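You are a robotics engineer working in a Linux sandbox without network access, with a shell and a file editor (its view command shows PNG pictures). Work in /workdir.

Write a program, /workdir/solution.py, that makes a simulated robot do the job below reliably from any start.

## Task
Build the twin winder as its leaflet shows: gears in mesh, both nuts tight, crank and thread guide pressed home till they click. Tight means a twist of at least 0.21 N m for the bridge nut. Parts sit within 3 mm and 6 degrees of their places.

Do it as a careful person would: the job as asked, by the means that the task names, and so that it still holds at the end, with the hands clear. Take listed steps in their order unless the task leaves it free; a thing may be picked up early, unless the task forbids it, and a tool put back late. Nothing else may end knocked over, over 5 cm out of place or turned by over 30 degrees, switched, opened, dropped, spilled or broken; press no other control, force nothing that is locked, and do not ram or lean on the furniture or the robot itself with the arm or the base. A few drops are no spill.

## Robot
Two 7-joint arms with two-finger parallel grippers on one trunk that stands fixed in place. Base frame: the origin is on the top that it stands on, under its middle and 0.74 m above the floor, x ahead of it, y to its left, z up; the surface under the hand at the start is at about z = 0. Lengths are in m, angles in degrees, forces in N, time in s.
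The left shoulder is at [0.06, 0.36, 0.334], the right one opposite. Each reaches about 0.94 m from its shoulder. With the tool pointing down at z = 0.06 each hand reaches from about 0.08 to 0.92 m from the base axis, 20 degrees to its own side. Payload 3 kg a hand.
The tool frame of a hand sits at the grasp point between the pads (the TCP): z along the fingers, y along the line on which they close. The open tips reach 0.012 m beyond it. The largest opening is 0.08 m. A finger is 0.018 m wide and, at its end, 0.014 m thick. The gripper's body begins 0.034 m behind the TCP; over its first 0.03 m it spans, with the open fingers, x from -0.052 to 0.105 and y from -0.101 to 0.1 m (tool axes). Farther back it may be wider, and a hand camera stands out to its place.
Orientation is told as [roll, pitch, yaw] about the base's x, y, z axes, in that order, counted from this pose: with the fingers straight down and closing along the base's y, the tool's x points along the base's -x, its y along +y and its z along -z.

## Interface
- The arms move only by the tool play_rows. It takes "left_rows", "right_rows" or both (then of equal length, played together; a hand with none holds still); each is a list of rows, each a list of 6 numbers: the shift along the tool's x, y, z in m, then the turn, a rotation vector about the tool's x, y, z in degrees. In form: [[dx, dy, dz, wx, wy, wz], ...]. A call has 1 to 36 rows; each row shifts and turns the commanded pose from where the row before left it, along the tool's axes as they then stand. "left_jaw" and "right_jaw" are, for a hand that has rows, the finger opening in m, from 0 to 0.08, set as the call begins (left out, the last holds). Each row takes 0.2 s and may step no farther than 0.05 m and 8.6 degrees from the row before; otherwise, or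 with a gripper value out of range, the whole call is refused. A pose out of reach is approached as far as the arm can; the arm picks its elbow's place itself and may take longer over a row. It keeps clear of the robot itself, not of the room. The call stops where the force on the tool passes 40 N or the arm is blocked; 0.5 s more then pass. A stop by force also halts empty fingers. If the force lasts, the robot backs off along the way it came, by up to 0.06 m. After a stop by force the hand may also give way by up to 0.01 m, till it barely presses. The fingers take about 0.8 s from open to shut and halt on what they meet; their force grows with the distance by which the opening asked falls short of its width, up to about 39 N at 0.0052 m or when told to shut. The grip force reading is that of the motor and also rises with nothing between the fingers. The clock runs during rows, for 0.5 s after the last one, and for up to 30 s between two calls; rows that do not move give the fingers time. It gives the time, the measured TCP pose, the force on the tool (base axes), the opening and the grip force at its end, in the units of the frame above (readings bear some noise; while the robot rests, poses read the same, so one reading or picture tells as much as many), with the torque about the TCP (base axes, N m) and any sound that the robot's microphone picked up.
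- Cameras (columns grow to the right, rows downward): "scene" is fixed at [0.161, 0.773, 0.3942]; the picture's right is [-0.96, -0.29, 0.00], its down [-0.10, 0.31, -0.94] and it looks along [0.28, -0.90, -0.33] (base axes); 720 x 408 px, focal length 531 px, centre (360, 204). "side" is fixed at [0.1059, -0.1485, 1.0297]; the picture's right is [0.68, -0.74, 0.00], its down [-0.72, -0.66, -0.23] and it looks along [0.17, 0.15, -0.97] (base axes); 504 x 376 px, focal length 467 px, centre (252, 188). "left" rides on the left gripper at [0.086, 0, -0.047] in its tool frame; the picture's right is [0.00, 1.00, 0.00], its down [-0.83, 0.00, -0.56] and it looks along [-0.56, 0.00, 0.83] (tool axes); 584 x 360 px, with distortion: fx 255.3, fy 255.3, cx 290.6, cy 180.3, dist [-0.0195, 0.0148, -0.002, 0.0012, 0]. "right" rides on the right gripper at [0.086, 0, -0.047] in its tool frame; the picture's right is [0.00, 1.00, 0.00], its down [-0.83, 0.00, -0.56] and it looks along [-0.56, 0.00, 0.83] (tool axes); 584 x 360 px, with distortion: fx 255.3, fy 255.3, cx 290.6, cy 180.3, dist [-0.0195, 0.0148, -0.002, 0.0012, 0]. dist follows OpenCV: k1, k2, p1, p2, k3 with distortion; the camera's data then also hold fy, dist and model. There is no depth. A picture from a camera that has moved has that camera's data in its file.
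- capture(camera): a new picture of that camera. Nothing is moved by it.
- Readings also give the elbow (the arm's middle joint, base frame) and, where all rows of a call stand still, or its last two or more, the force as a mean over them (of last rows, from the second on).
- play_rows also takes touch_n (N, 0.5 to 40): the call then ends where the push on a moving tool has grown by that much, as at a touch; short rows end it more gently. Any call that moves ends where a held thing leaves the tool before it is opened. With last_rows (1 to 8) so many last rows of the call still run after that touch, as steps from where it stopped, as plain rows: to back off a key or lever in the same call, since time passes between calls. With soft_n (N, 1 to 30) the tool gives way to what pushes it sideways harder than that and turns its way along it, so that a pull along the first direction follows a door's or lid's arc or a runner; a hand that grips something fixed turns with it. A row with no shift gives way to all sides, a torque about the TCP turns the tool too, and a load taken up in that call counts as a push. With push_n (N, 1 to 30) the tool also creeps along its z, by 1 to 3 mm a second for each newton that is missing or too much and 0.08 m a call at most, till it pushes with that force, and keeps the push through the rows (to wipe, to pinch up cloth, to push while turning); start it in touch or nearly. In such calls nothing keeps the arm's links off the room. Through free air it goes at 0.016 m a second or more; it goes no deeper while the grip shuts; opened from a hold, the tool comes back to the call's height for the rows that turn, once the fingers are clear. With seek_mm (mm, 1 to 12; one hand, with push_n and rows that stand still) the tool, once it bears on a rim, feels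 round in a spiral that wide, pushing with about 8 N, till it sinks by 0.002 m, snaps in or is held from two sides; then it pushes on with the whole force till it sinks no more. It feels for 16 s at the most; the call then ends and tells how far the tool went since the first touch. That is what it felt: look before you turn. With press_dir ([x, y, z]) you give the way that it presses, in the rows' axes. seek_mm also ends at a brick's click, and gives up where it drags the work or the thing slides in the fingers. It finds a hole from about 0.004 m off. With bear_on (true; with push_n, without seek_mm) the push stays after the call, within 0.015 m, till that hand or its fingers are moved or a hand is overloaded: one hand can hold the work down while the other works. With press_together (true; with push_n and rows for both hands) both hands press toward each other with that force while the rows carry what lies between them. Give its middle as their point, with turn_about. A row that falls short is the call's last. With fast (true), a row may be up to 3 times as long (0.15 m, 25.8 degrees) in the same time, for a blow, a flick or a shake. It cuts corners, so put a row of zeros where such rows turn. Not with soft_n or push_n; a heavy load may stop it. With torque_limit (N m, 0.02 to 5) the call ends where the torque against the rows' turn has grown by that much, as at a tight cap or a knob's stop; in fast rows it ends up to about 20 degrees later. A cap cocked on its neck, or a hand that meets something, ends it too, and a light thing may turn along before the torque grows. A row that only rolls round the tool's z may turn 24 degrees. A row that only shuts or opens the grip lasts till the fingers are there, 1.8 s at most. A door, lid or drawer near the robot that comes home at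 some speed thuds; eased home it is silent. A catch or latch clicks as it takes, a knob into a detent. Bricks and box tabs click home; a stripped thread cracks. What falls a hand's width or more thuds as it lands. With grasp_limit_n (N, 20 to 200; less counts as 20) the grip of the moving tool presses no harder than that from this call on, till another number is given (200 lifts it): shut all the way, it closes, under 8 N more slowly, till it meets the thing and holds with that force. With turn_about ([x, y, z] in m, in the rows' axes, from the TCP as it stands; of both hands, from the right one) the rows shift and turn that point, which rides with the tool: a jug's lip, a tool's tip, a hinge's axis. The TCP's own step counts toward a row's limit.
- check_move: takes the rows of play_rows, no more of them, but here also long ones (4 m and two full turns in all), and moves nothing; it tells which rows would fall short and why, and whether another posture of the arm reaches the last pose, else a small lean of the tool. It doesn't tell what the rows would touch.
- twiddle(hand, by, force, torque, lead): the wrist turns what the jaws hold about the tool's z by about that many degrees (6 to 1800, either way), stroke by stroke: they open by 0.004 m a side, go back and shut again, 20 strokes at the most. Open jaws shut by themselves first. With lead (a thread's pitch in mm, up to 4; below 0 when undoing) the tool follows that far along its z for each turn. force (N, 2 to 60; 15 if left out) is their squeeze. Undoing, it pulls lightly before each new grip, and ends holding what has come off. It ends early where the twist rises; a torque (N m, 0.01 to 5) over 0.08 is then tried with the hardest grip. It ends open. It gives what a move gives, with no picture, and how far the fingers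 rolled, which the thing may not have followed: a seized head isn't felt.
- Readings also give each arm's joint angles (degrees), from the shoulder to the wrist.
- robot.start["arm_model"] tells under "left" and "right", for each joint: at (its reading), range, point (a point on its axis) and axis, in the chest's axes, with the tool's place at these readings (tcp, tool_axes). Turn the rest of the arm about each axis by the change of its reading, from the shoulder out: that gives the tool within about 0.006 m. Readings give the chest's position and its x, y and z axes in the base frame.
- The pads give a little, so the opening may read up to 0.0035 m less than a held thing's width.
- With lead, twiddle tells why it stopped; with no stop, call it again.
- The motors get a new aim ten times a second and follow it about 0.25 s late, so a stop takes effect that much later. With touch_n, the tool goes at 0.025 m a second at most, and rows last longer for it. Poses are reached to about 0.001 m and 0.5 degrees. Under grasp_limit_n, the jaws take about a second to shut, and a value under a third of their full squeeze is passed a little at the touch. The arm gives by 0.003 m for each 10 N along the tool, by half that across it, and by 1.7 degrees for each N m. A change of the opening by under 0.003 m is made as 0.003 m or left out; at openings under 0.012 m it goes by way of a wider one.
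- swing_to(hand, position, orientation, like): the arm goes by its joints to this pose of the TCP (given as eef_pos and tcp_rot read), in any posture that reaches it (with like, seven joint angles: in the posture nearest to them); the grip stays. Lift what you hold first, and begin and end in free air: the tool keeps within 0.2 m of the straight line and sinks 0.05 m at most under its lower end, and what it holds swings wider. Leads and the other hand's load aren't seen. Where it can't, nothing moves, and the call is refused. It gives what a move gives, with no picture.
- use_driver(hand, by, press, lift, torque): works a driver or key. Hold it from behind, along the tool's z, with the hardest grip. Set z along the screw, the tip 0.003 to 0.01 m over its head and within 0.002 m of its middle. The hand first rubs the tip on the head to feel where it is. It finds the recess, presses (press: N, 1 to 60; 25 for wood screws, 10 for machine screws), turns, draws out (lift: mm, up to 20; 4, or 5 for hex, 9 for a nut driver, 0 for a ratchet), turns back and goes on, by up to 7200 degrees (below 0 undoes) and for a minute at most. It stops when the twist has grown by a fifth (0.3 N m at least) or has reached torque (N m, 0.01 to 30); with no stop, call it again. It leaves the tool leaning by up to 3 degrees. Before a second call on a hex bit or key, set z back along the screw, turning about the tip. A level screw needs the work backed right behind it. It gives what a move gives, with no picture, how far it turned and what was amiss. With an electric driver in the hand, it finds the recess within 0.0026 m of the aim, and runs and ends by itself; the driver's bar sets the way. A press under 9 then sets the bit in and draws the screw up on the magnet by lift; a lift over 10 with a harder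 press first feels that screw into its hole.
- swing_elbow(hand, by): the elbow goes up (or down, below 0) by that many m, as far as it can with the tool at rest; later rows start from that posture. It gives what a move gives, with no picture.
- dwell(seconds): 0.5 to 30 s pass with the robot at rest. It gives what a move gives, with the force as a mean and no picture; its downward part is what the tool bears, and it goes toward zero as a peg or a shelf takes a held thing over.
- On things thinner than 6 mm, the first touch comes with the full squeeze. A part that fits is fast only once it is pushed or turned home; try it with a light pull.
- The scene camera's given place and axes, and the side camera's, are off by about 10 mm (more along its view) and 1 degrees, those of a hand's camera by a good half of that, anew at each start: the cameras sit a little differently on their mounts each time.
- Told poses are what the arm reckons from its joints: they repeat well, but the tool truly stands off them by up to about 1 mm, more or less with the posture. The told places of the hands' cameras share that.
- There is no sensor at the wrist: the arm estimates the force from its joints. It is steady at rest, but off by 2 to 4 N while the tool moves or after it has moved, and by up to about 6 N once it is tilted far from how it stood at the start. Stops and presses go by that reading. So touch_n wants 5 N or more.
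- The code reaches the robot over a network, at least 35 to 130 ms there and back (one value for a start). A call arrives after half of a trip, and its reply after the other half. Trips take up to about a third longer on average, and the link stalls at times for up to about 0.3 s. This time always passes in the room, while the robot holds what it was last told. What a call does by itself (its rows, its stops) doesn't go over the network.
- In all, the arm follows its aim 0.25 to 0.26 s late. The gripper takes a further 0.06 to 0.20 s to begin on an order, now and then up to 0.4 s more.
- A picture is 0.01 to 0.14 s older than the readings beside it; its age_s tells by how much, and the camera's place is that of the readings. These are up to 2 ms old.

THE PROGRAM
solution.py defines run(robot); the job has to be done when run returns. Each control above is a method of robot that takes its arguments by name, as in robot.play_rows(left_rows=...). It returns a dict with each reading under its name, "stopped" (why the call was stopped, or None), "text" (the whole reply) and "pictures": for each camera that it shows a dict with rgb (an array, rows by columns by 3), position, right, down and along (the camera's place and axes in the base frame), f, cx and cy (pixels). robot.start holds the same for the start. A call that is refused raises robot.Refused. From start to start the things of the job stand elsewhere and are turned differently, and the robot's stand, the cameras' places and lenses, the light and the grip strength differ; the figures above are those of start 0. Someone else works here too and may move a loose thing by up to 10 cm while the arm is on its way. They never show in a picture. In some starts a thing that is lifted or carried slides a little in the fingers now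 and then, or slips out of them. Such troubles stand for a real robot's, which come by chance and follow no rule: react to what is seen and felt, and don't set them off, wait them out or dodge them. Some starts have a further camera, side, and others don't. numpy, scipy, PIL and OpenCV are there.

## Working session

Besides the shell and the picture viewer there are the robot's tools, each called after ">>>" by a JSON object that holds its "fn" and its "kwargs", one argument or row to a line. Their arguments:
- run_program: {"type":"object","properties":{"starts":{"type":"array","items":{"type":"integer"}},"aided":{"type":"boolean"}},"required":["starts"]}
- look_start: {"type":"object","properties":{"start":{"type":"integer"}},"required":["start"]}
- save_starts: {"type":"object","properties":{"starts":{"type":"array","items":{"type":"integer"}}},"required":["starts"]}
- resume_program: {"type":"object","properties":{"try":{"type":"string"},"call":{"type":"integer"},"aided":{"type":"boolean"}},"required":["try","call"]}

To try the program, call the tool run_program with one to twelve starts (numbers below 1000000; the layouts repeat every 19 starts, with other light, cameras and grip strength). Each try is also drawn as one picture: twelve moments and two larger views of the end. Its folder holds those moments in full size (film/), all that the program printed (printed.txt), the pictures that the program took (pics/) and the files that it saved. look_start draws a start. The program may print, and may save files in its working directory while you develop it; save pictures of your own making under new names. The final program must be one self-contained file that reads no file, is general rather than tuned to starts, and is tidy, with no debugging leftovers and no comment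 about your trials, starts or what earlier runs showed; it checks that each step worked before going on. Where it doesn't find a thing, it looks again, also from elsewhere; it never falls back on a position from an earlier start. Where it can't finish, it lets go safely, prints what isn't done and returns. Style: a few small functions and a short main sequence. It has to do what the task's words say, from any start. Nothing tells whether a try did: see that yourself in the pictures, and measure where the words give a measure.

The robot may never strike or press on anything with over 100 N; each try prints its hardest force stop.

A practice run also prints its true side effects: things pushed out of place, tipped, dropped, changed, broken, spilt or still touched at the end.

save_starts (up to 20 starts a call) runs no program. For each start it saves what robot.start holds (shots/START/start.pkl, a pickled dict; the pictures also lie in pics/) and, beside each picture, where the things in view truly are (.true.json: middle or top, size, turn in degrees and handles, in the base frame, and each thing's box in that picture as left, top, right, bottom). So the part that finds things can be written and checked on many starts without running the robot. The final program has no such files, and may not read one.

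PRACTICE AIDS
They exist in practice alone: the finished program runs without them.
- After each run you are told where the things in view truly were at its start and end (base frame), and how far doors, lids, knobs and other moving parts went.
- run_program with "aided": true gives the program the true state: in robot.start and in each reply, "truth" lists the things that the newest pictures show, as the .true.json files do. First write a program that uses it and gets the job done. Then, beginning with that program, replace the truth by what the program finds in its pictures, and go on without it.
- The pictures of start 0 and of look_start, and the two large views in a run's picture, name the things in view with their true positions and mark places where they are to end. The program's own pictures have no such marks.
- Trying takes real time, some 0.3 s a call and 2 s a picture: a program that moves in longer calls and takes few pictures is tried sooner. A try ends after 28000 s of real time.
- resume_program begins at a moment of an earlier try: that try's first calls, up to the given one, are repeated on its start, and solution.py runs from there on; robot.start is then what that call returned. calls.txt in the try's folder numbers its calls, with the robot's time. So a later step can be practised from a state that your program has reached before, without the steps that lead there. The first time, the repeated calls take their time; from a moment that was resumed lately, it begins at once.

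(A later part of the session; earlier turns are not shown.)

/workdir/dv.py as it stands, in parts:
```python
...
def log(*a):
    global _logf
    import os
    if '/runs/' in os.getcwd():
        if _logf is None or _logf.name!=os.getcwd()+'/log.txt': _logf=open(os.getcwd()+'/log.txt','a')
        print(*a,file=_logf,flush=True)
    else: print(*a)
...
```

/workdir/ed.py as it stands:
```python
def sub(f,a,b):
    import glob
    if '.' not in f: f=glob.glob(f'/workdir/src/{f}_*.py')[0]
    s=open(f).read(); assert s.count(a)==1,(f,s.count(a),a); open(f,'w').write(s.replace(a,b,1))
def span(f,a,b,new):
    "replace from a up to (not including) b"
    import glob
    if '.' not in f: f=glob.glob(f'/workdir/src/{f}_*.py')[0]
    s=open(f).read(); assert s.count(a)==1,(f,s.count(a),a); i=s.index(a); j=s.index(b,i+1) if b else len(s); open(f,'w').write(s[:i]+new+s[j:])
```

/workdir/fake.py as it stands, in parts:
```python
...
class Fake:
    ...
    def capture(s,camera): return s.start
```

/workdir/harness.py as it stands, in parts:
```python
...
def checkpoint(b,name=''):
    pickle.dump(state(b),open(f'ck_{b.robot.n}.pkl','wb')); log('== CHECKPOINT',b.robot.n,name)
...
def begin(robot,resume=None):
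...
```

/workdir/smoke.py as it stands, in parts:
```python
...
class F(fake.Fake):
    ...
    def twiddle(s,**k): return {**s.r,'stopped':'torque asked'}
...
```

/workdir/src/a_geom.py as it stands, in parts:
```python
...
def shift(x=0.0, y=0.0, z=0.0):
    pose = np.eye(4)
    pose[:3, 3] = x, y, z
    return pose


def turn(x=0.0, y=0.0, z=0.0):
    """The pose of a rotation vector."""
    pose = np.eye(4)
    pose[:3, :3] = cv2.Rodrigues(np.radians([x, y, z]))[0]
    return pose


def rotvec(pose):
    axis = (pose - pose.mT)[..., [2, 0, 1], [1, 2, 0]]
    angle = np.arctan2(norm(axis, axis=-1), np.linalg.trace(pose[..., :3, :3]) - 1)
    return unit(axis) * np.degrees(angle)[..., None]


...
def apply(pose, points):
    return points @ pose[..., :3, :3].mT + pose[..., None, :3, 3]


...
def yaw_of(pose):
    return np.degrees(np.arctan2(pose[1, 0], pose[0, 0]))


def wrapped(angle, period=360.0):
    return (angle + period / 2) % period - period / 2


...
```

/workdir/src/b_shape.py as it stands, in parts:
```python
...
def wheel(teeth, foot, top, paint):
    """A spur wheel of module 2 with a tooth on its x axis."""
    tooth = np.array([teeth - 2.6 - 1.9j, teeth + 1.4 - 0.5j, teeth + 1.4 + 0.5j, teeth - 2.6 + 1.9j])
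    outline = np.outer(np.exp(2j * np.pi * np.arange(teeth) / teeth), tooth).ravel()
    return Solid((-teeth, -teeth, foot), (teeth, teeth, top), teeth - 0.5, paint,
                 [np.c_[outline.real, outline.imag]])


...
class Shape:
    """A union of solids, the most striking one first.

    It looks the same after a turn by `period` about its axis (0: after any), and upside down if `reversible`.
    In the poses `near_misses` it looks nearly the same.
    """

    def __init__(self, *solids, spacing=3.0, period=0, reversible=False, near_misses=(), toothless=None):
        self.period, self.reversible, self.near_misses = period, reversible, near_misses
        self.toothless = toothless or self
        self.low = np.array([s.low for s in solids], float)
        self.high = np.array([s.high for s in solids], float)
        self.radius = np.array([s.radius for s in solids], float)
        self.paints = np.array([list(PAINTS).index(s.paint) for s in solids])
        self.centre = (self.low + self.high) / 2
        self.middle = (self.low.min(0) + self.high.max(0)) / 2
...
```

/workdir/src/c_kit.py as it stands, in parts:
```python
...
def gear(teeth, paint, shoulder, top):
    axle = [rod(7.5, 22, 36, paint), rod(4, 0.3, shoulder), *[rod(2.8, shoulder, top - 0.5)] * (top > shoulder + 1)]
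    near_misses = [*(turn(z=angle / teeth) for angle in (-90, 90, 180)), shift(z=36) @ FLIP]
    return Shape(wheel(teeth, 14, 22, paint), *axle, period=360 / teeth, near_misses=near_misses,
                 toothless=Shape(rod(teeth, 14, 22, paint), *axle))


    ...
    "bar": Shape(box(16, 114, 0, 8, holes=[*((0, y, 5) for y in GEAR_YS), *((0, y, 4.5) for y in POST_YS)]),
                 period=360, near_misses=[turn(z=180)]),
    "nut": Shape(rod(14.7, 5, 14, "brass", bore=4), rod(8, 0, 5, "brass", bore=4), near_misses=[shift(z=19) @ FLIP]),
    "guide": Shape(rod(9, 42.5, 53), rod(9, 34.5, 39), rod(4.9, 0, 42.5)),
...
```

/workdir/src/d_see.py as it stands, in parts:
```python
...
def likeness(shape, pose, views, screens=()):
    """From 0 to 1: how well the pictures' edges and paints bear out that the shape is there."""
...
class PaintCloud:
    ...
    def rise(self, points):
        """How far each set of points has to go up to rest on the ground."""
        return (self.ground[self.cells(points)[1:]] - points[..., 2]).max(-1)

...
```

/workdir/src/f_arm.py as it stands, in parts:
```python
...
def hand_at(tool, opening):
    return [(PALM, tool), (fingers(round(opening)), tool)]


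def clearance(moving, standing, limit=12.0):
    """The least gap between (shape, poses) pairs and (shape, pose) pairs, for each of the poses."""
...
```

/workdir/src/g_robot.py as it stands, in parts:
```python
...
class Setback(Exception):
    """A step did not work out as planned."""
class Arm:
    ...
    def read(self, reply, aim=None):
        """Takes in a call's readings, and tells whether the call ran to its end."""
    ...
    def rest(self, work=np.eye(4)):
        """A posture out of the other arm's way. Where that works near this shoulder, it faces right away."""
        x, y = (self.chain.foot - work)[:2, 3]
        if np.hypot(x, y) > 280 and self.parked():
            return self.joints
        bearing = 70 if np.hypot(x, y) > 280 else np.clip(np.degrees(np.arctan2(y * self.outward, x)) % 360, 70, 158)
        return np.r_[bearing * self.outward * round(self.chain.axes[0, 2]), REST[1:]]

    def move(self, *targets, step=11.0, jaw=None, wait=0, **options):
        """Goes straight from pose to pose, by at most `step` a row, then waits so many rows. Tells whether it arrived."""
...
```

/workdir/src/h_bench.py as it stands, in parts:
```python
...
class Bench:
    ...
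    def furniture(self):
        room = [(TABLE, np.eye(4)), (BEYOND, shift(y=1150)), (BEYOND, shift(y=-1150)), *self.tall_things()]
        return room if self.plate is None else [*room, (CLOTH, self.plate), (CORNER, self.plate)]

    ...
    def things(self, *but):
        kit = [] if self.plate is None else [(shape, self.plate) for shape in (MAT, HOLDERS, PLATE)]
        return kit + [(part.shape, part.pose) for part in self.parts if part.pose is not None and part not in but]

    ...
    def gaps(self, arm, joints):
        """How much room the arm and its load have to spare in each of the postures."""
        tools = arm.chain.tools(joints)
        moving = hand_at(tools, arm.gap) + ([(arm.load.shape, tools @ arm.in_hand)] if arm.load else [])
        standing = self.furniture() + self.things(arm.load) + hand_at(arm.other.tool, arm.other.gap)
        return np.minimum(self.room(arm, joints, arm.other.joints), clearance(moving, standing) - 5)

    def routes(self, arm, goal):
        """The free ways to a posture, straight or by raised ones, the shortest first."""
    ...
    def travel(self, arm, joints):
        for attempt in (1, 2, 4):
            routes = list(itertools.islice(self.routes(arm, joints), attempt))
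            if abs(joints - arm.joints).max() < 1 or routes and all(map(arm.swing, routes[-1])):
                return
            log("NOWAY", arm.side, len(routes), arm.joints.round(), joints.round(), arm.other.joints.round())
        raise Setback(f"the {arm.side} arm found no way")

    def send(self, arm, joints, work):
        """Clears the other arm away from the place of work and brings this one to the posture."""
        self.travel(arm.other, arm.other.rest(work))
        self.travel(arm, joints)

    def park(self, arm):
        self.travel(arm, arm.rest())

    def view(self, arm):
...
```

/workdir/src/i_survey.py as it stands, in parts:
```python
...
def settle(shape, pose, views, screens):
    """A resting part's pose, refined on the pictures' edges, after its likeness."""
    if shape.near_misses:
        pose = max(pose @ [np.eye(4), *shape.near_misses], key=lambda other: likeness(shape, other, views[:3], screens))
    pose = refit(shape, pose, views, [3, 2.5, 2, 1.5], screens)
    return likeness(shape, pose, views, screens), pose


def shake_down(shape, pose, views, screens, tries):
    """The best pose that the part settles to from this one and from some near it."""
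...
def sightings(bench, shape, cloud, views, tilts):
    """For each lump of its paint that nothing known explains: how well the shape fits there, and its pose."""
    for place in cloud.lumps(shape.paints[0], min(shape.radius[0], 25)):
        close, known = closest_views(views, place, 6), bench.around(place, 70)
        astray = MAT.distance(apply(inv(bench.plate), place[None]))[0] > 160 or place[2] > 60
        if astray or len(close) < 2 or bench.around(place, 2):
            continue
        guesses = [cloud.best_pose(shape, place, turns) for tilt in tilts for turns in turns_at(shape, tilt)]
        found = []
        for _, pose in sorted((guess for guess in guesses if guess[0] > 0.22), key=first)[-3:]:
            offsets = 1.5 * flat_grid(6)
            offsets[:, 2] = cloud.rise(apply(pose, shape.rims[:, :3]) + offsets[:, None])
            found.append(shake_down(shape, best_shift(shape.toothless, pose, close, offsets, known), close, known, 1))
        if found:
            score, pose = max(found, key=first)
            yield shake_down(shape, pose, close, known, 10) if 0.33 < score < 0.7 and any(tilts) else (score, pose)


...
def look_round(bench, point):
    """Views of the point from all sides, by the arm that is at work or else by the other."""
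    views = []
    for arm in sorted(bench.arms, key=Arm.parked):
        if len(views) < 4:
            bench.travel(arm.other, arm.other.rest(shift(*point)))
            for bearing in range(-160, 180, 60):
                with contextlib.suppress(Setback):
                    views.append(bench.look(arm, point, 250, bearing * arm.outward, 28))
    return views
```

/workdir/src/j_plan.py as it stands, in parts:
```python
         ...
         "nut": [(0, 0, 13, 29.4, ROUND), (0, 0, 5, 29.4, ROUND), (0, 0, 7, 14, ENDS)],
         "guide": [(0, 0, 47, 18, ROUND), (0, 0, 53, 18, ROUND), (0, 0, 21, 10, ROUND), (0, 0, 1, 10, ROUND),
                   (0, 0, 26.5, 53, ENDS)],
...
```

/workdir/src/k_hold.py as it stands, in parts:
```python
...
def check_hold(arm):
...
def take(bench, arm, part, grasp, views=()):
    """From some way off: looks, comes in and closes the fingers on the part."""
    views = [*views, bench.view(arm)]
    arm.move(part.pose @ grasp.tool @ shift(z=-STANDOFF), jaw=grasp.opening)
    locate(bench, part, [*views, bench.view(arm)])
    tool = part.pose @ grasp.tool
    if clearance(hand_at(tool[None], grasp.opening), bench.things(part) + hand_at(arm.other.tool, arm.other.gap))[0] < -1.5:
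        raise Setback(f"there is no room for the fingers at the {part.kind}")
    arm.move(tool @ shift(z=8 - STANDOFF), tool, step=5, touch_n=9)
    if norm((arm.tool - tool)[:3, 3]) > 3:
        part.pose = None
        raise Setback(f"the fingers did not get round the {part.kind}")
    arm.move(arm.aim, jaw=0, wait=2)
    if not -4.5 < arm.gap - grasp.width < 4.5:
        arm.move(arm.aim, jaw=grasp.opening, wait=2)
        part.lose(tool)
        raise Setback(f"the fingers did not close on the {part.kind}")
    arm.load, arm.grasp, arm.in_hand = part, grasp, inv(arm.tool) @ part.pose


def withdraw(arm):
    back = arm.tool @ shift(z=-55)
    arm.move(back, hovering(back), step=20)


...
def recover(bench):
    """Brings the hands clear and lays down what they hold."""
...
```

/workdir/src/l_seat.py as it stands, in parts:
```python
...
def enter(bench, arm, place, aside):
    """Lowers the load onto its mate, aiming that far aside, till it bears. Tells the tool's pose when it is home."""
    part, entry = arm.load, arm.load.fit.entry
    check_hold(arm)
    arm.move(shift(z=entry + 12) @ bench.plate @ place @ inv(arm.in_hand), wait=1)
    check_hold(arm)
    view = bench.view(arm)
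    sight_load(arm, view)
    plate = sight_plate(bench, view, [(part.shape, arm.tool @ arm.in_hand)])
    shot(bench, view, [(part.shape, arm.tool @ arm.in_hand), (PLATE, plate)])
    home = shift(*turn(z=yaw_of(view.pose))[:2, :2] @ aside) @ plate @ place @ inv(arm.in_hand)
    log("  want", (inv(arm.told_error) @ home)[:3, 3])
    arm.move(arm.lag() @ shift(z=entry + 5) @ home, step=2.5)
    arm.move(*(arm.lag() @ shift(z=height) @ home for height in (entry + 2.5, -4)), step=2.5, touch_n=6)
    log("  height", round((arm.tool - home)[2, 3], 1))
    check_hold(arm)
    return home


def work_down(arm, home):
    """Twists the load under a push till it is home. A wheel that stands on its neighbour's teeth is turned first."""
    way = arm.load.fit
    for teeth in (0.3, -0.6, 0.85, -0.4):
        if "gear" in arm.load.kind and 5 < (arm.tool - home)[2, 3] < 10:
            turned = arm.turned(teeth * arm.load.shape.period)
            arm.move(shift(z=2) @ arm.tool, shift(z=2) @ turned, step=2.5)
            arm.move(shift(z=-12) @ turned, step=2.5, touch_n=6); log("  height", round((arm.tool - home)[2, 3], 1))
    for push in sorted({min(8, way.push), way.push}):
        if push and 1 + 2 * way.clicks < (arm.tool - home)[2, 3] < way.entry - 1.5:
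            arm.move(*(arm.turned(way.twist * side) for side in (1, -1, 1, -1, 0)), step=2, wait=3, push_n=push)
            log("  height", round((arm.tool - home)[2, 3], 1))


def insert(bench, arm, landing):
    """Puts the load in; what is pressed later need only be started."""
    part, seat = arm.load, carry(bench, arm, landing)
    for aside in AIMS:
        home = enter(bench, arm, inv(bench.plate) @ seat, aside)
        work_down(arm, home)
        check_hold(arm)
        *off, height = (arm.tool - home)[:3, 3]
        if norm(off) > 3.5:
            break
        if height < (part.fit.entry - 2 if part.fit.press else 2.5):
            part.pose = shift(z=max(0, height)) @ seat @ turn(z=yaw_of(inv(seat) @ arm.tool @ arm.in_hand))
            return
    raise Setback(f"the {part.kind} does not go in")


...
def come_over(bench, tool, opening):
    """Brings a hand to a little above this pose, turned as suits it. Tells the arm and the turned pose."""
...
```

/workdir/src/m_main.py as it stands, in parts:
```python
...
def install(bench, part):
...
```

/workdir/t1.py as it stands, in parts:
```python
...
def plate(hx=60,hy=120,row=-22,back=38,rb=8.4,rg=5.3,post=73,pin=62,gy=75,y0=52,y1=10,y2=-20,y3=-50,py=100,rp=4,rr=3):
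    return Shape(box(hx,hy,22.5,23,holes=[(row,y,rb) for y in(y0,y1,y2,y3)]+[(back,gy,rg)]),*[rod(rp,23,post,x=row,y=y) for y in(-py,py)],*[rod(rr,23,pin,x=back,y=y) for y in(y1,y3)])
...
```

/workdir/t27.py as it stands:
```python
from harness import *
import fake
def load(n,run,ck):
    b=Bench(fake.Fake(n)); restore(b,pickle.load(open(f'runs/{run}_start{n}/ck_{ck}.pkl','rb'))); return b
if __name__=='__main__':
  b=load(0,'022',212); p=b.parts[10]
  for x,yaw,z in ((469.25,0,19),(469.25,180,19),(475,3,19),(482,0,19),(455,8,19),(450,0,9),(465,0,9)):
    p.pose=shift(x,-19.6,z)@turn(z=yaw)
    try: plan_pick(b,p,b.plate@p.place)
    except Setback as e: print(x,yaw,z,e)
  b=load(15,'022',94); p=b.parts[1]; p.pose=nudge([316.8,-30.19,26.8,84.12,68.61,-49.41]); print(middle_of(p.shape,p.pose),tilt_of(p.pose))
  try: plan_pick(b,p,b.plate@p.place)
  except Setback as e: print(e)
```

```bash
cd /workdir && rm -rf src_old4 && cp -r src src_old4 && cat > /tmp/e1.py <<'EOF'
from ed import *
# 1 flips only in sightings
sub('b','''    In the poses `near_misses` it looks nearly the same.
    """

    def __init__(self, *solids, spacing=3.0, period=0, reversible=False, near_misses=(), toothless=None):''','''    After the turns `near_misses` it looks nearly the same.
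    """

    def __init__(self, *solids, spacing=3.0, period=0, reversible=False, near_misses=(), toothless=None):''')
sub('c','''    near_misses = [*(turn(z=angle / teeth) for angle in (-90, 90, 180)), shift(z=36) @ FLIP]
    return Shape(wheel(teeth, 14, 22, paint), *axle, period=360 / teeth, near_misses=near_misses,
''','''    return Shape(wheel(teeth, 14, 22, paint), *axle, period=360 / teeth, near_misses=np.divide((-90, 90, 180), teeth),
''')
sub('c','near_misses=[turn(z=180)]','near_misses=[180]')
sub('c',', near_misses=[shift(z=19) @ FLIP])',')')
sub('i','''    if shape.near_misses:
        pose = max(pose @ [np.eye(4), *shape.near_misses], key=lambda other: likeness(shape, other, views[:3], screens))
''','''    if others := [pose @ turn(z=angle) for angle in shape.near_misses]:
        pose = max(pose, *others, key=lambda other: likeness(shape, other, views[:3], screens))
''')
sub('i','''        if found:
            score, pose = max(found, key=first)
            yield shake_down(shape, pose, close, known, 10) if 0.33 < score < 0.7 and any(tilts) else (score, pose)
''','''        score, pose = max(found, key=first, default=(0, None))
        if score > 0.33 and any(tilts):
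            upturned = pose @ shift(*shape.centre[0]) @ FLIP @ shift(*-shape.centre[0])
            found.append(shake_down(shape, pose, close, known, 10))
            if not shape.reversible and cloud.rise(apply(upturned, shape.rims[:, :3])) < 6:
                found.append(shake_down(shape, upturned, close, known, 5))
        yield max(found, key=first, default=(0, None))
''')
sub('k','''    tool = part.pose @ grasp.tool
    if clearance(''','''    tool = part.pose @ grasp.tool
    if norm(rotvec(inv(arm.tool) @ tool)) > 25:
        raise Setback(f"the {part.kind} lies another way round")
    if clearance(''')
# 2
sub('l','''    log("  height", round((arm.tool - home)[2, 3], 1))
    check_hold(arm)
    return home''','''    log("  height", round((arm.tool - home)[2, 3], 1))
    check_hold(arm)
    if norm((arm.tool - home)[:2, 3]) > 3.5:
        raise Setback(f"the {part.kind} has come down beside its place")
    return home''')
sub('l','''    for push in sorted({min(8, way.push), way.push}):
        if push and 1 + 2 * way.clicks < (arm.tool - home)[2, 3] < way.entry - 1.5:
''','''    for push in sorted({min(8, way.push), way.push}):
        deep_enough = way.entry / 2 if way.press and push > 8 else 1 + 2 * way.clicks
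        if push and deep_enough < (arm.tool - home)[2, 3] < way.entry - 1.5:
''')
sub('l','''        *off, height = (arm.tool - home)[:3, 3]
        if norm(off) > 3.5:
            break
''','''        height = (arm.tool - home)[2, 3]
''')
# 3
sub('h','''    def send(self, arm, joints, work):
        """Clears the other arm away from the place of work and brings this one to the posture."""
        self.travel(arm.other, arm.other.rest(work))
        self.travel(arm, joints)

    def park(self, arm):
        self.travel(arm, arm.rest())
''','''    def park(self, arm, work=np.eye(4)):
        """Clears the arm away from the place of work, after the other one if that stands in its way."""
        if next(self.routes(arm, arm.rest(work)), None) is None:
            self.travel(arm.other, arm.other.rest())
        self.travel(arm, arm.rest(work))

    def send(self, arm, joints, work):
        self.park(arm.other, work)
        self.travel(arm, joints)
''')
sub('h','''        standing = self.furniture() + self.things(arm.load) + hand_at(arm.other.tool, arm.other.gap)
''','''        standing = [*self.furniture(), (TABLE, shift(z=80)), *self.things(arm.load), *hand_at(arm.other.tool, arm.other.gap)]
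''')
sub('i','bench.travel(arm.other, arm.other.rest(shift(*point)))','bench.park(arm.other, shift(*point))')
# 4
sub('j','''"guide": [(0, 0, 47, 18, ROUND), (0, 0, 53, 18, ROUND), (0, 0, 21, 10, ROUND)''','''"guide": [(0, 0, 43.5, 18, ROUND), (0, 0, 53, 18, ROUND), (0, 0, 17, 10, ROUND)''')
EOF
PYTHONPATH=. python /tmp/e1.py; grep -B3 -A3 "locate 0.[2345]" runs/026_start*/log.txt | grep "locate\|^.*plan" | cut -c1-150; cat shots/0/pics/*side*.true.json 2>/dev/null | head -c 1500; ls shots/0 shots/0/pics
```

```text
runs/026_start19/log.txt:  locate 0.24 [ 0.42 -0.31 -0.  ] [ 0. -0.  0.]
runs/026_start19/log.txt:  locate 0.59 [ 0.41 -0.17  1.71] [0.33 1.85 0.  ]
runs/026_start19/log.txt:  locate 0.54 [ 0.   -0.08  0.01] [-0.  0.  0.]
runs/026_start19/log.txt:  locate 0.54 [-0.47 -0.31 -0.25] [ 0.58  0.62 -0.  ]
runs/026_start19/log.txt:  locate 0.58 [-4.15 -2.3  -0.42] [ 0.27  3.55 -0.02]
runs/026_start19/log.txt:  locate 0.59 [-1.21 -1.22  0.61] [ 0.84 -0.28  1.3 ]
runs/026_start26/log.txt:  locate 0.58 [  0.54  -0.56 -43.75] [  -0.25 -179.98   -0.  ]
runs/026_start26/log.txt:  locate 0.32 [-0.38 -0.98 -0.02] [-0.49  0.38 -0.13]
runs/026_start26/log.txt:  locate 0.59 [0.07 0.28 0.38] [ 0.79 -1.03  2.33]
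runs/026_start27/log.txt:  locate 0.59 [-0.16 -1.11  0.01] [ 0.   -0.   -1.19]
runs/026_start28/log.txt:  locate 0.57 [0.23 4.41 0.12] [ 0.2  -0.39  0.  ]
runs/026_start29/log.txt:  locate 0.42 [ 0.16 -0.51  0.47] [0.08 0.18 0.39]
runs/026_start32/log.txt:  locate 0.27 [ 0.26 -0.31 -0.  ] [ 0. -0.  0.]
runs/026_start32/log.txt:  locate 0.41 [ 1.75 -0.2  -0.01] [ 0. -0.  0.]
runs/026_start32/log.txt:  locate 0.51 [ 0.15 -0.11 -0.33] [ 1.63  2.25 -0.  ]
runs/026_start32/log.txt:  locate 0.58 [ 0.28  0.47 -0.32] [-1.71 -1.08 -0.4 ]
runs/026_start33/log.txt:  locate 0.41 [ 0.8   0.22 -0.01] [0. 0. 0.]
runs/026_start33/log.txt:  locate 0.56 [ 0.47 -0.63  1.99] [-1.19 -0.95 -0.  ]
runs/026_start34/log.txt:  locate 0.46 [ 0.02 -0.46  0.01] [-0. -0.  0.]
runs/026_start34/log.txt:  locate 0.46 [ 0.21 -0.75  2.12] [-0.21  0.03 -0.01]
runs/026_start34/log.txt:  locate 0.33 [ 0.44 -1.87  0.6 ] [-1.08 -0.11  0.64]
runs/026_start34/log.txt:  locate 0.54 [-1.64 -2.16 -0.21] [-0.89  1.16  0.  ]
runs/026_start34/log.txt:  locate 0.57 [-0.01 -0.04 -0.14] [-2.09  0.1  -1.18]
{"time_s": 0.0, "things": [{"name": "brass bush", "centre": [0.237, 0.097, 0.018], "size": [0.016, 0.016, 0.018], "yaw": -170.0, "tilt": 0, "foot_top_z": [0.009, 0.027], "box": [206, 177, 214, 186]}, {"name": "brass bush", "centre": [0.356, 0.144, 0.018], "size": [0.016, 0.016, 0.018], "yaw": -28.0, "tilt": 0, "foot_top_z": [0.009, 0.027], "box": [227, 127, 234, 136]}, {"name": "brass bush", "centre": [0.49, 0.182, 0.018], "size": [0.016, 0.016, 0.018], "yaw": -140.0, "tilt": 0, "foot_top_z": [0.009, 0.027], "box": [254, 77, 261, 87]}, {"name": "brass bush", "centre": [0.431, 0.164, 0.018], "size": [0.016, 0.016, 0.018], "yaw": 70.0, "tilt": 0, "foot_top_z": [0.009, 0.027], "box": [243, 99, 250, 109]}, {"name": "big gear",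 "centre": [0.151, 0.09, 0.04], "size": [0.063, 0.063, 0.08], "yaw": 75.0, "tilt": 0, "foot_top_z": [0.0, 0.08], "box": [171, 197, 200, 226]}, {"name": "spindle gear", "centre": [0.15, 0.214, 0.01], "size": [0.027, 0.027, 0.065], "yaw": 135.0, "tilt": 104, "foot_top_z": [-0.014, 0.035], "box": [137, 164, 156, 188]}, {"name": "idler gear", "centre": [0.306, 0.302, 0.034], "size": [0.039, 0.039, 0.05], "yaw": 12.0, "tilt": 0, "foot_top_z": [0.009, 0.059], "box": [157, 94, 175, 110]}, {"name": "spindle gear", "centre": [0.505, 0.267, 0.033], "size": [0.027, 0.027, 0.065], "yaw": -168.0, "tilt": 0, "foot_top_z": [0.0, 0.065], "box": [230, 45, 241, 62]}, {"name": "bridge bar", "centre": [0.465, -0.02, 0.023], "size": [0.228, 0.032, 0.008], "yaw": -90.0, "tilt": 0shots/0:
pics
start.pkl

shots/0/pics:
000_left.json
000_left.png
000_left.true.json
000_right.json
000_right.png
000_right.true.json
000_scene.json
000_scene.png
000_scene.true.json
000_side.json
000_side.png
000_side.true.json
```

```bash
cd /workdir && export OMP_NUM_THREADS=1 OPENBLAS_NUM_THREADS=1 && cat > s_dev.py <<'EOF'
import sys
sys.path.insert(0,'/workdir')
from harness import *
def run(robot):
    bench=begin(robot)
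    try:
        for part in bench.parts:
            if not part.fitted: install(bench, part)
        print("The winder is built.")
    except (Setback, robot.Refused) as trouble:
        print(f"Stopped: {trouble}.")
    with contextlib.suppress(Setback, robot.Refused):
        recover(bench)
        for arm in bench.arms: bench.park(arm)
EOF
cat > solution.py <<'EOF'
import sys
sys.path.insert(0,'/workdir')
from harness import *
class Done(Exception): pass
def tr(b,arm):
    r=b.robot.capture(camera='scene'); t=r.get('truth')
    t=t['things'] if isinstance(t,dict) else t
    log('TRUTH',[(x['name'],x['centre'],x['yaw'],x['tilt'],{k:v for k,v in x.items() if k not in('name','centre','yaw','tilt','size','box','foot_top_z')}) for x in t if 'nut' in x['name'] or 'bar' in x['name']])
def tt(bench,seat):
    arm, tool = come_over(bench, seat @ shift(z=21) @ FLIP, 42)
    tr(bench,arm)
    for _ in range(4):
        arm.move(tool @ turn(z=yaw_of(inv(tool) @ arm.tool)), step=3, touch_n=9, jaw=42)
        arm.read(arm.robot.twiddle(hand=arm.side, by=480, force=22, lead=1.25, torque=NUT_TORQUE))
        tr(bench,arm)
    checkpoint(bench,'nut4'); log(arm.reply['text'])
    raise Done
dv.tighten=tt
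def run(robot):
    bench=begin(robot)
    try:
        for part in bench.parts[8:12]: install(bench, part)
    except Done: pass
EOF
time python smoke.py 19 30 2>&1 | tail -20
```

```text
## 19
plan spindle gear [181. 215.  19.] 105 air 0 4.6 right slant 29 134 at [-5.  1. 12.] 40 [ 65  24   5 109  29  60  51]
plan guide [ 335. -324.   14.] 84 air 0 5.1 left slant 13 97 at [-8. -0. 17.] 24 [ 36  58  54  72 -59  77 -60]
plan green reel [ 312. -436.   17.] 89 air 0 5.8 right slant 37 127 at [-2. -0.  8.] 45 [-22 -18 -15 164  27  61  32]
plan green bobbin [ 179. -315.   18.] 146 mat 0 24.4 left slant 28 28 at [-10.   1.  -2.] 39 [ 30  44  49 100  -6  44 -97]
plan crank [ 458. -317.   19.] 90 air 0 6.2 right slant 4 90 at [31.  8. 13.] 41 [   0   -2    1  147    2   39 -164]
118 swings
## 30
plan big gear [120. 128.   0.] 0 mat 0 16.5 right slant 22 22 at [ 1.  1. 52.] 22 [  75   12    0  125   19   59 -144]
plan bush [133. 221.  10.] 97 mat 0 23.7 right slant 21 21 at [-14.   2.   8.] 32 [ 12  36  70 129 -76  37  48]
plan bush [315. 254.  19.] 97 air 0 7.7 right slant 15 112 at [-8.  0. -2.] 30 [ 60  41  11  79 -12  75 -12]
plan guide [ 382. -381.   12.] 81 air 0 6.5 left slant 16 97 at [-9. -0. 18.] 24 [ 35  64  52  65 -49  54   0]
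plan red reel [ 274. -448.   17.] 90 air 0 8.0 right slant 16 82 at [-6.  1. 10.] 38 [-75 -45  58 167  41  68  37]
plan crank [ 390. -356.   19.] 88 mat 0 16.3 right slant 12 12 at [-1.  6.  6.] 25 [  7 -15 -11 160   8  43  32]
plan crank [311. 239.  19.] 88 air 0 4.9 right slant 2 89 at [31.  6. 14.] 41 [ 51  35  17  92 -13  57  11]
143 swings
real	2m1.667s
user	1m54.692s
sys	0m7.566s
```

>>> {"fn": "run_program", "kwargs": {
  "starts": [33],
  "aided": true
}}

```text
start 33: the program ran to its end; ended at 281 s after 82 calls; force stops 0; side effects: none; picture: runs/027_start33/film.png
truly, at the start (base frame, m): brass bush middle [0.234, 0.04, 0.018], turned 3.0 degrees; brass bush middle [0.426, 0.12, 0.018], turned 157.0 degrees; brass bush middle [0.424, -0.012, 0.018], turned -104.0 degrees; brass bush middle [0.39, 0.145, 0.018], turned -90.0 degrees; big gear middle [0.236, 0.305, 0.049], turned 91.0 degrees; spindle gear middle [0.178, 0.105, 0.033], turned 52.0 degrees; idler gear middle [0.143, 0.179, 0.015], turned -162.0 degrees; spindle gear middle [0.477, 0.214, 0.042], turned 139.0 degrees; bridge bar middle [0.465, -0.02, 0.023], turned -90.0 degrees; spacer tube middle [0.192, -0.213, 0.025], turned 140.0 degrees; red thread bobbin middle [0.295, -0.25, 0.016], turned -90.0 degrees; red thread reel middle [0.278, -0.371, 0.033], turned -126.0 degrees; spacer tube middle [0.295, -0.185, 0.025], turned -90.0 degrees; green thread bobbin middle [0.245, -0.074, 0.016], turned 136.0 degrees; green thread reel middle [0.32, -0.315, 0.033], turned -90.0 degrees; bridge nut middle [0.36, -0.185, 0.016], turned -90.0 degrees
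truly, at the end (base frame, m): brass bush middle [0.234, 0.04, 0.018], turned 3.0 degrees; brass bush middle [0.426, 0.12, 0.018], turned 157.0 degrees; brass bush middle [0.424, -0.012, 0.018], turned -104.0 degrees; brass bush middle [0.39, 0.145, 0.018], turned -90.0 degrees; big gear middle [0.236, 0.305, 0.049], turned 91.0 degrees; spindle gear middle [0.178, 0.105, 0.033], turned 52.0 degrees; idler gear middle [0.143, 0.179, 0.015], turned -162.0 degrees; spindle gear middle [0.477, 0.214, 0.042], turned 139.0 degrees; bridge bar middle [0.318, -0.02, 0.061], turned -90.0 degrees; spacer tube middle [0.318, 0.081, 0.041], turned 111.0 degrees; red thread bobbin middle [0.295, -0.25, 0.016], turned -90.0 degrees; red thread reel middle [0.278, -0.371, 0.033], turned -126.0 degrees; spacer tube middle [0.317, -0.12, 0.041], turned -74.0 degrees; green thread bobbin middle [0.245, -0.074, 0.016], turned 136.0 degrees; green thread reel middle [0.32, -0.315, 0.033], turned -90.0 degrees; bridge nut middle [0.317, 0.08, 0.073], turned 74.0 degrees
```

```bash
cd /workdir && ./lg 33 027 | tail -42 | cut -c1-420
```

```text
 height 7.4
 #66 t128.6 w183 play_ l {left_jaw: 0.0364} [317.7 80.2 89.2] F [-0.7, -1.5, 0.3] gap 36.3 
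 #67 t130.2 w184 play_ l [318.5 80.2 175.7] F [-0.1, 0.2, 0.9] gap 36.3 
 #68 t131.3 w185 swing l [317.4 80.3 175.3] F [0.5, 0.0, 0.3] gap 36.3 
 #69 t133.4 w186 play_ l {left_jaw: 0.042} [317.6 80.4 100.1] F [-1.6, -1.3, 0.4] gap 42.4 
TRUTH [(bridge bar, [0.319, -0.02, 0.061], -90.0, 0, {}), (bridge nut, [0.318, 0.08, 0.079], -165.0, 0, {})]
 #71 t135.2 w188 play_ l {touch_n: 9, left_jaw: 0.042} [317.4 80.4 86.3] F [-1.4, -1.8, 0.6] gap 42.4 
 #72 t175.4 w274 twidd l {by: 480, force: 22, lead: 1.25, torque: 0.32} [318. 80.6 83.2] F [-1.0, -0.7, 0.3] gap 44.7 fingers rolled: 480.0 | strokes: 5 -40.6
TRUTH [(bridge bar, [0.319, -0.02, 0.061], -90.0, 0, {}), (bridge nut, [0.318, 0.08, 0.078], 74.0, 0, {})]
 #74 t176.9 w275 play_ l {touch_n: 9, left_jaw: 0.042} [317.7 80.5 86.8] F [-0.6, -0.2, 0.2] gap 41.8 
 #75 t208.0 w348 twidd l {by: 480, force: 22, lead: 1.25, torque: 0.32} [317.3 80.7 85. ] F [-0.5, -0.2, 0.8] gap 44.7 fingers rolled: 480.0 | strokes: 4 -146.9
TRUTH [(bridge bar, [0.319, -0.02, 0.061], -90.0, 0, {}), (bridge nut, [0.317, 0.08, 0.076], -46.0, 0, {})]
 #77 t209.6 w350 play_ l {touch_n: 9, left_jaw: 0.042} [317.4 80.9 85.8] F [-0.5, -0.8, 0.8] gap 41.8 
 #78 t249.0 w432 twidd l {by: 480, force: 22, lead: 1.25, torque: 0.32} [317.2 80.6 83.8] F [0.0, -1.5, -0.1] gap 44.7 fingers rolled: 480.0 | strokes: 4 -90.6
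TRUTH [(bridge bar, [0.319, -0.02, 0.061], -90.0, 0, {}), (bridge nut, [0.317, 0.08, 0.074], -166.0, 0, {})]
 #80 t250.1 w434 play_ l {touch_n: 9, left_jaw: 0.042} [316.8 80.5 85.6] F [0.3, -2.1, -0.9] gap 41.8 
 #81 t280.6 w509 twidd l {by: 480, force: 22, lead: 1.25, torque: 0.32} [317.2 80.7 83.6] F [-0.8, -2.0, 0.4] gap 44.7 fingers rolled: 480.0 | strokes: 4 -194.4
TRUTH [(bridge bar, [0.318, -0.02, 0.061], -90.0, 0, {}), (bridge nut, [0.317, 0.08, 0.073], 74.0, 0, {})]
== CHECKPOINT 82 nut4
time: 280.6
left_eef_pos: [0.3172, 0.0807, 0.0836]
left_tcp_rot: [0.0, -0.2, 89.1]
left_force: [-0.8, -2.0, 0.4]
left_mean force: [-0.82, -1.99, 0.4]
left_wrist_torque: [0.15, -0.06, 0.15]
left_finger_gap: 0.0447
left_gripper_force: 0.1
left_joint angles: [-22.9, 15.0, 61.3, 156.9, -40.8, 20.7, -194.4]
left_elbow: [0.199, 0.3401, 0.6289]
right_eef_pos: [-0.2315, -0.6854, 0.2316]
right_tcp_rot: [0.2, 5.0, -131.7]
right_force: [-0.8, 1.3, 0.6]
right_mean force: [-0.82, 1.29, 0.59]
right_wrist_torque: [-0.15, -0.07, -0.11]
right_finger_gap: 0.08
right_gripper_force: 0.0
right_joint angles: [-129.4, -8.1, -2.5, 143.0, -0.2, 50.1, 0.0]
right_elbow: [0.0339, -0.387, 0.6581]
chest position: [0.0, 0.0001, 0.3341]
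chest axes: [[1.0, 0.0, 0.0], [0.0, 1.0, 0.0], [0.0, 0.0, 1.0]]
fingers rolled: 480.0
strokes: 4
```

```bash
cd /workdir && cat > nutlib.py <<'EOF'
from harness import *
def truth(r):
    t=r.get('truth'); t=t['things'] if isinstance(t,dict) else t
    d={x['name']:x for x in t}
    return d['bridge nut']['yaw'],d['bridge bar']['yaw'],d['bridge nut']['centre'][2]
def tq(arm,n=4):
    o=[]
    for i in range(n):
        r=arm.robot._r.dwell(seconds=.5); arm.robot.n+=1; o.append(r[arm.side+'_wrist_torque'][2])
    return o
EOF
cat > solution.py <<'EOF'
import sys
sys.path.insert(0,'/workdir')
from nutlib import *
def run(robot):
    b=begin(robot,('027_start33',82)); arm=b.arms[0]
    seat=b.plate@b.parts[11].place
    tool=seat@shift(z=17)@FLIP; tool=tool@turn(z=yaw_of(inv(tool)@arm.tool))
    log(arm.joints)
    last=None; still=0
    for stroke in range(4):
        arm.move(tool,step=5,jaw=38,wait=2)
        log('free',tq(arm))
        arm.move(tool,jaw=0,wait=3)
        log('shut',tq(arm))
        for i in range(12):
            arm.move(arm.aim@turn(z=10),step=1)
            t=truth(b.robot.capture(camera='scene')); o=tq(arm)
            log('STEP',round(yaw_of(inv(tool)@arm.tool),1),t,o,round(np.mean(o),2),arm.heard)
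            still=still+1 if last is not None and abs(wrapped(t[0]-t[1]-last))<2 else 0; last=t[0]-t[1]
            if still>3: break
        arm.move(arm.aim,jaw=38,wait=2)
        log('free',tq(arm))
        if still>3: break
    withdraw(arm)
EOF
```

```text
(no output)
```

>>> {"fn": "resume_program", "kwargs": {
  "try": "027_start33",
  "call": 82,
  "aided": true
}}

```text
start 33: the program ran to its end; ended at 351 s after 64 calls; force stops 0; side effects: none; picture: runs/028_start33/film.png
truly, at the start (base frame, m): brass bush middle [0.234, 0.04, 0.018], turned 3.0 degrees; brass bush middle [0.426, 0.12, 0.018], turned 157.0 degrees; brass bush middle [0.424, -0.012, 0.018], turned -104.0 degrees; brass bush middle [0.39, 0.145, 0.018], turned -90.0 degrees; big gear middle [0.236, 0.305, 0.049], turned 91.0 degrees; spindle gear middle [0.178, 0.105, 0.033], turned 52.0 degrees; idler gear middle [0.143, 0.179, 0.015], turned -162.0 degrees; spindle gear middle [0.477, 0.214, 0.042], turned 139.0 degrees; bridge bar middle [0.465, -0.02, 0.023], turned -90.0 degrees; spacer tube middle [0.192, -0.213, 0.025], turned 140.0 degrees; red thread bobbin middle [0.295, -0.25, 0.016], turned -90.0 degrees; red thread reel middle [0.278, -0.371, 0.033], turned -126.0 degrees; spacer tube middle [0.295, -0.185, 0.025], turned -90.0 degrees; green thread bobbin middle [0.245, -0.074, 0.016], turned 136.0 degrees; green thread reel middle [0.32, -0.315, 0.033], turned -90.0 degrees; bridge nut middle [0.36, -0.185, 0.016], turned -90.0 degrees
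truly, at the end (base frame, m): brass bush middle [0.234, 0.04, 0.018], turned 3.0 degrees; brass bush middle [0.426, 0.12, 0.018], turned 157.0 degrees; brass bush middle [0.424, -0.012, 0.018], turned -104.0 degrees; brass bush middle [0.39, 0.145, 0.018], turned -90.0 degrees; big gear middle [0.236, 0.305, 0.049], turned 91.0 degrees; spindle gear middle [0.178, 0.105, 0.033], turned 52.0 degrees; idler gear middle [0.143, 0.179, 0.015], turned -162.0 degrees; spindle gear middle [0.477, 0.214, 0.042], turned 139.0 degrees; bridge bar middle [0.319, -0.021, 0.061], turned -90.0 degrees; spacer tube middle [0.318, 0.08, 0.041], turned 111.0 degrees; red thread bobbin middle [0.295, -0.25, 0.016], turned -90.0 degrees; red thread reel middle [0.278, -0.371, 0.033], turned -126.0 degrees; spacer tube middle [0.318, -0.121, 0.041], turned -74.0 degrees; green thread bobbin middle [0.245, -0.074, 0.016], turned 136.0 degrees; green thread reel middle [0.32, -0.315, 0.033], turned -90.0 degrees; bridge nut middle [0.317, 0.08, 0.073], turned 33.0 degrees
```

```bash
cd /workdir && ./lg 33 028 | grep -v "#" | cut -c1-200
```

```text
/workdir/runs/028_start33
[ -22.9 15. 61.3 156.9 -40.8 20.7 -194.4]
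free [-0.03, -0.03, -0.02, -0.02]
shut [0.0, 0.0, 0.0, 0.0]
STEP 10.1 (64.0, -90.0, 0.073) [-0.01, -0.02, -0.03, -0.03] -0.02 
STEP 19.9 (54.0, -90.0, 0.073) [0.03, 0.02, 0.03, 0.04] 0.03 
STEP 29.9 (44.0, -90.0, 0.073) [-0.02, -0.01, -0.02, -0.01] -0.02 
STEP 39.0 (35.0, -90.0, 0.073) [0.08, 0.07, 0.07, 0.07] 0.07 
STEP 38.9 (35.0, -90.0, 0.073) [0.07, 0.09, 0.08, 0.09] 0.08 
STEP 39.6 (35.0, -90.0, 0.073) [0.19, 0.18, 0.19, 0.18] 0.18 
STEP 40.4 (34.0, -90.0, 0.073) [0.08, 0.08, 0.07, 0.08] 0.08 
STEP 41.0 (33.0, -90.0, 0.073) [0.08, 0.09, 0.08, 0.08] 0.08 
free [0.04, 0.05, 0.07, 0.06]
```

```bash
cd /workdir && ./lg 33 028 | grep "#" | cut -c1-250 | tail -7; sed -i 's/    log(arm.joints)/    tool=tool@turn(z=-130); arm.move(shift(z=15)@arm.tool,shift(z=15)@tool); log(arm.joints,arm.chain.range)/' solution.py
```

```text
 #111 t313.7 w642 play_ l [317.5 80.9 82.3] F [-0.9, 4.6, 3.5] gap 28.3 
 #117 t319.3 w664 play_ l [317.4 80.9 82.3] F [-0.9, 4.8, 3.9] gap 28.3 left hand out of reach, approached as far as the arm can: row 1 (row 1: joint 7 at its end (1 is at the shoulder); short by 0.002 m and 3.0 degrees)
 #123 t325.7 w692 play_ l [317.3 80.7 82.4] F [0.4, 6.7, 1.4] gap 28.3 
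 #129 t331.5 w716 play_ l [317.1 80.2 82.4] F [0.0, 14.8, 3.1] gap 28.3 left hand out of reach, approached as far as the arm can: row 2 (row 2: joint 7 at its end (1 is at the shoulder); short by 0.002 m and 3.0 degrees)
 #135 t337.9 w744 play_ l [316.8 79.4 82. ] F [-2.5, 12.3, 1.1] gap 28.3 
 #141 t345.0 w771 play_ l {left_jaw: 0.038} [316.8 79.2 82. ] F [-0.9, -1.0, 1.0] gap 38.4 
 #146 t351.3 w776 play_ l [312. 75.1 175.6] F [-1.7, -0.5, -0.9] gap 38.4 
```

>>> {"fn": "resume_program", "kwargs": {
  "try": "027_start33",
  "call": 82,
  "aided": true
}}

```text
start 33: the program ran to its end; ended at 338 s after 47 calls; force stops 0; side effects: none; picture: runs/029_start33/film.png
truly, at the start (base frame, m): brass bush middle [0.234, 0.04, 0.018], turned 3.0 degrees; brass bush middle [0.426, 0.12, 0.018], turned 157.0 degrees; brass bush middle [0.424, -0.012, 0.018], turned -104.0 degrees; brass bush middle [0.39, 0.145, 0.018], turned -90.0 degrees; big gear middle [0.236, 0.305, 0.049], turned 91.0 degrees; spindle gear middle [0.178, 0.105, 0.033], turned 52.0 degrees; idler gear middle [0.143, 0.179, 0.015], turned -162.0 degrees; spindle gear middle [0.477, 0.214, 0.042], turned 139.0 degrees; bridge bar middle [0.465, -0.02, 0.023], turned -90.0 degrees; spacer tube middle [0.192, -0.213, 0.025], turned 140.0 degrees; red thread bobbin middle [0.295, -0.25, 0.016], turned -90.0 degrees; red thread reel middle [0.278, -0.371, 0.033], turned -126.0 degrees; spacer tube middle [0.295, -0.185, 0.025], turned -90.0 degrees; green thread bobbin middle [0.245, -0.074, 0.016], turned 136.0 degrees; green thread reel middle [0.32, -0.315, 0.033], turned -90.0 degrees; bridge nut middle [0.36, -0.185, 0.016], turned -90.0 degrees
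truly, at the end (base frame, m): brass bush middle [0.234, 0.04, 0.018], turned 3.0 degrees; brass bush middle [0.426, 0.12, 0.018], turned 157.0 degrees; brass bush middle [0.424, -0.012, 0.018], turned -104.0 degrees; brass bush middle [0.39, 0.145, 0.018], turned -90.0 degrees; big gear middle [0.236, 0.305, 0.049], turned 91.0 degrees; spindle gear middle [0.178, 0.105, 0.033], turned 52.0 degrees; idler gear middle [0.143, 0.179, 0.015], turned -162.0 degrees; spindle gear middle [0.477, 0.214, 0.042], turned 139.0 degrees; bridge bar middle [0.318, -0.02, 0.061], turned -90.0 degrees; spacer tube middle [0.318, 0.081, 0.041], turned 111.0 degrees; red thread bobbin middle [0.295, -0.25, 0.016], turned -90.0 degrees; red thread reel middle [0.278, -0.371, 0.033], turned -126.0 degrees; green thread bobbin middle [0.245, -0.074, 0.016], turned 136.0 degrees; green thread reel middle [0.32, -0.315, 0.033], turned -90.0 degrees; bridge nut middle [0.317, 0.08, 0.073], turned 26.0 degrees; bridge nut middle [0.388, -0.24, 0.016], turned 126.0 degrees
```

```bash
cd /workdir && ./lg 33 029 | grep -v "#" | cut -c1-200
```

```text
/workdir/runs/029_start33
[ -9.7 4.8 54. 159.5 -12.1 18.1 -85. ] [[-164. 164.]
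 [ -99. 99.]
 [-164. 164.]
 [ 6. 174.]
 [-164. 164.]
 [ -33. 179.]
 [-209. 119.]]
free [0.01, 0.01, 0.01, 0.02]
shut [0.02, 0.02, 0.01, 0.03]
STEP 10.1 (126.0, -90.0, 0.016) [0.09, 0.12, 0.06, 0.07] 0.08 
STEP 19.9 (126.0, -90.0, 0.016) [-0.01, 0.01, 0.03, 0.04] 0.02 
STEP 29.8 (126.0, -90.0, 0.016) [0.18, 0.2, 0.19, 0.19] 0.19 
STEP 40.0 (126.0, -90.0, 0.016) [0.1, 0.11, 0.05, 0.05] 0.08 
STEP 49.9 (126.0, -90.0, 0.016) [0.05, 0.09, 0.06, 0.11] 0.08 
free [0.04, 0.05, 0.07, 0.05]
```

```bash
cd /workdir && sed -i "s/d={x\['name'\]:x for x in t}/d={x['name']:x for x in sorted(t,key=lambda x:x['centre'][2])}/; s/d\['bridge bar'\]\['yaw'\]/d.get('bridge bar',{'yaw':-90})['yaw']/" nutlib.py && sed -i "s/camera='scene'/camera='left'/; s/range(12)/range(11)/" solution.py
```

```text
(no output)
```

>>> {"fn": "resume_program", "kwargs": {
  "try": "027_start33",
  "call": 82,
  "aided": true
}}

```text
start 33: the program ran to its end; ended at 587 s after 266 calls; force stops 0; side effects: none; picture: runs/030_start33/film.png
truly, at the start (base frame, m): brass bush middle [0.234, 0.04, 0.018], turned 3.0 degrees; brass bush middle [0.426, 0.12, 0.018], turned 157.0 degrees; brass bush middle [0.424, -0.012, 0.018], turned -104.0 degrees; brass bush middle [0.39, 0.145, 0.018], turned -90.0 degrees; big gear middle [0.236, 0.305, 0.049], turned 91.0 degrees; spindle gear middle [0.178, 0.105, 0.033], turned 52.0 degrees; idler gear middle [0.143, 0.179, 0.015], turned -162.0 degrees; spindle gear middle [0.477, 0.214, 0.042], turned 139.0 degrees; bridge bar middle [0.465, -0.02, 0.023], turned -90.0 degrees; spacer tube middle [0.192, -0.213, 0.025], turned 140.0 degrees; red thread bobbin middle [0.295, -0.25, 0.016], turned -90.0 degrees; red thread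 reel middle [0.278, -0.371, 0.033], turned -126.0 degrees; spacer tube middle [0.295, -0.185, 0.025], turned -90.0 degrees; green thread bobbin middle [0.245, -0.074, 0.016], turned 136.0 degrees; green thread reel middle [0.32, -0.315, 0.033], turned -90.0 degrees; bridge nut middle [0.36, -0.185, 0.016], turned -90.0 degrees
truly, at the end (base frame, m): brass bush middle [0.234, 0.04, 0.018], turned 3.0 degrees; brass bush middle [0.426, 0.12, 0.018], turned 157.0 degrees; brass bush middle [0.424, -0.012, 0.018], turned -104.0 degrees; brass bush middle [0.39, 0.145, 0.018], turned -90.0 degrees; big gear middle [0.236, 0.305, 0.049], turned 91.0 degrees; spindle gear middle [0.178, 0.105, 0.033], turned 52.0 degrees; idler gear middle [0.143, 0.179, 0.015], turned -162.0 degrees; spindle gear middle [0.477, 0.214, 0.042], turned 139.0 degrees; bridge bar middle [0.318, -0.02, 0.061], turned -90.0 degrees; spacer tube middle [0.318, 0.081, 0.041], turned 111.0 degrees; red thread bobbin middle [0.295, -0.25, 0.016], turned -90.0 degrees; red thread reel middle [0.278, -0.371, 0.033], turned -126.0 degrees; spacer tube middle [0.317, -0.12, 0.041], turned -74.0 degrees; green thread bobbin middle [0.245, -0.074, 0.016], turned 136.0 degrees; green thread reel middle [0.32, -0.315, 0.033], turned -90.0 degrees; bridge nut middle [0.317, 0.08, 0.072], turned 161.0 degrees
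```

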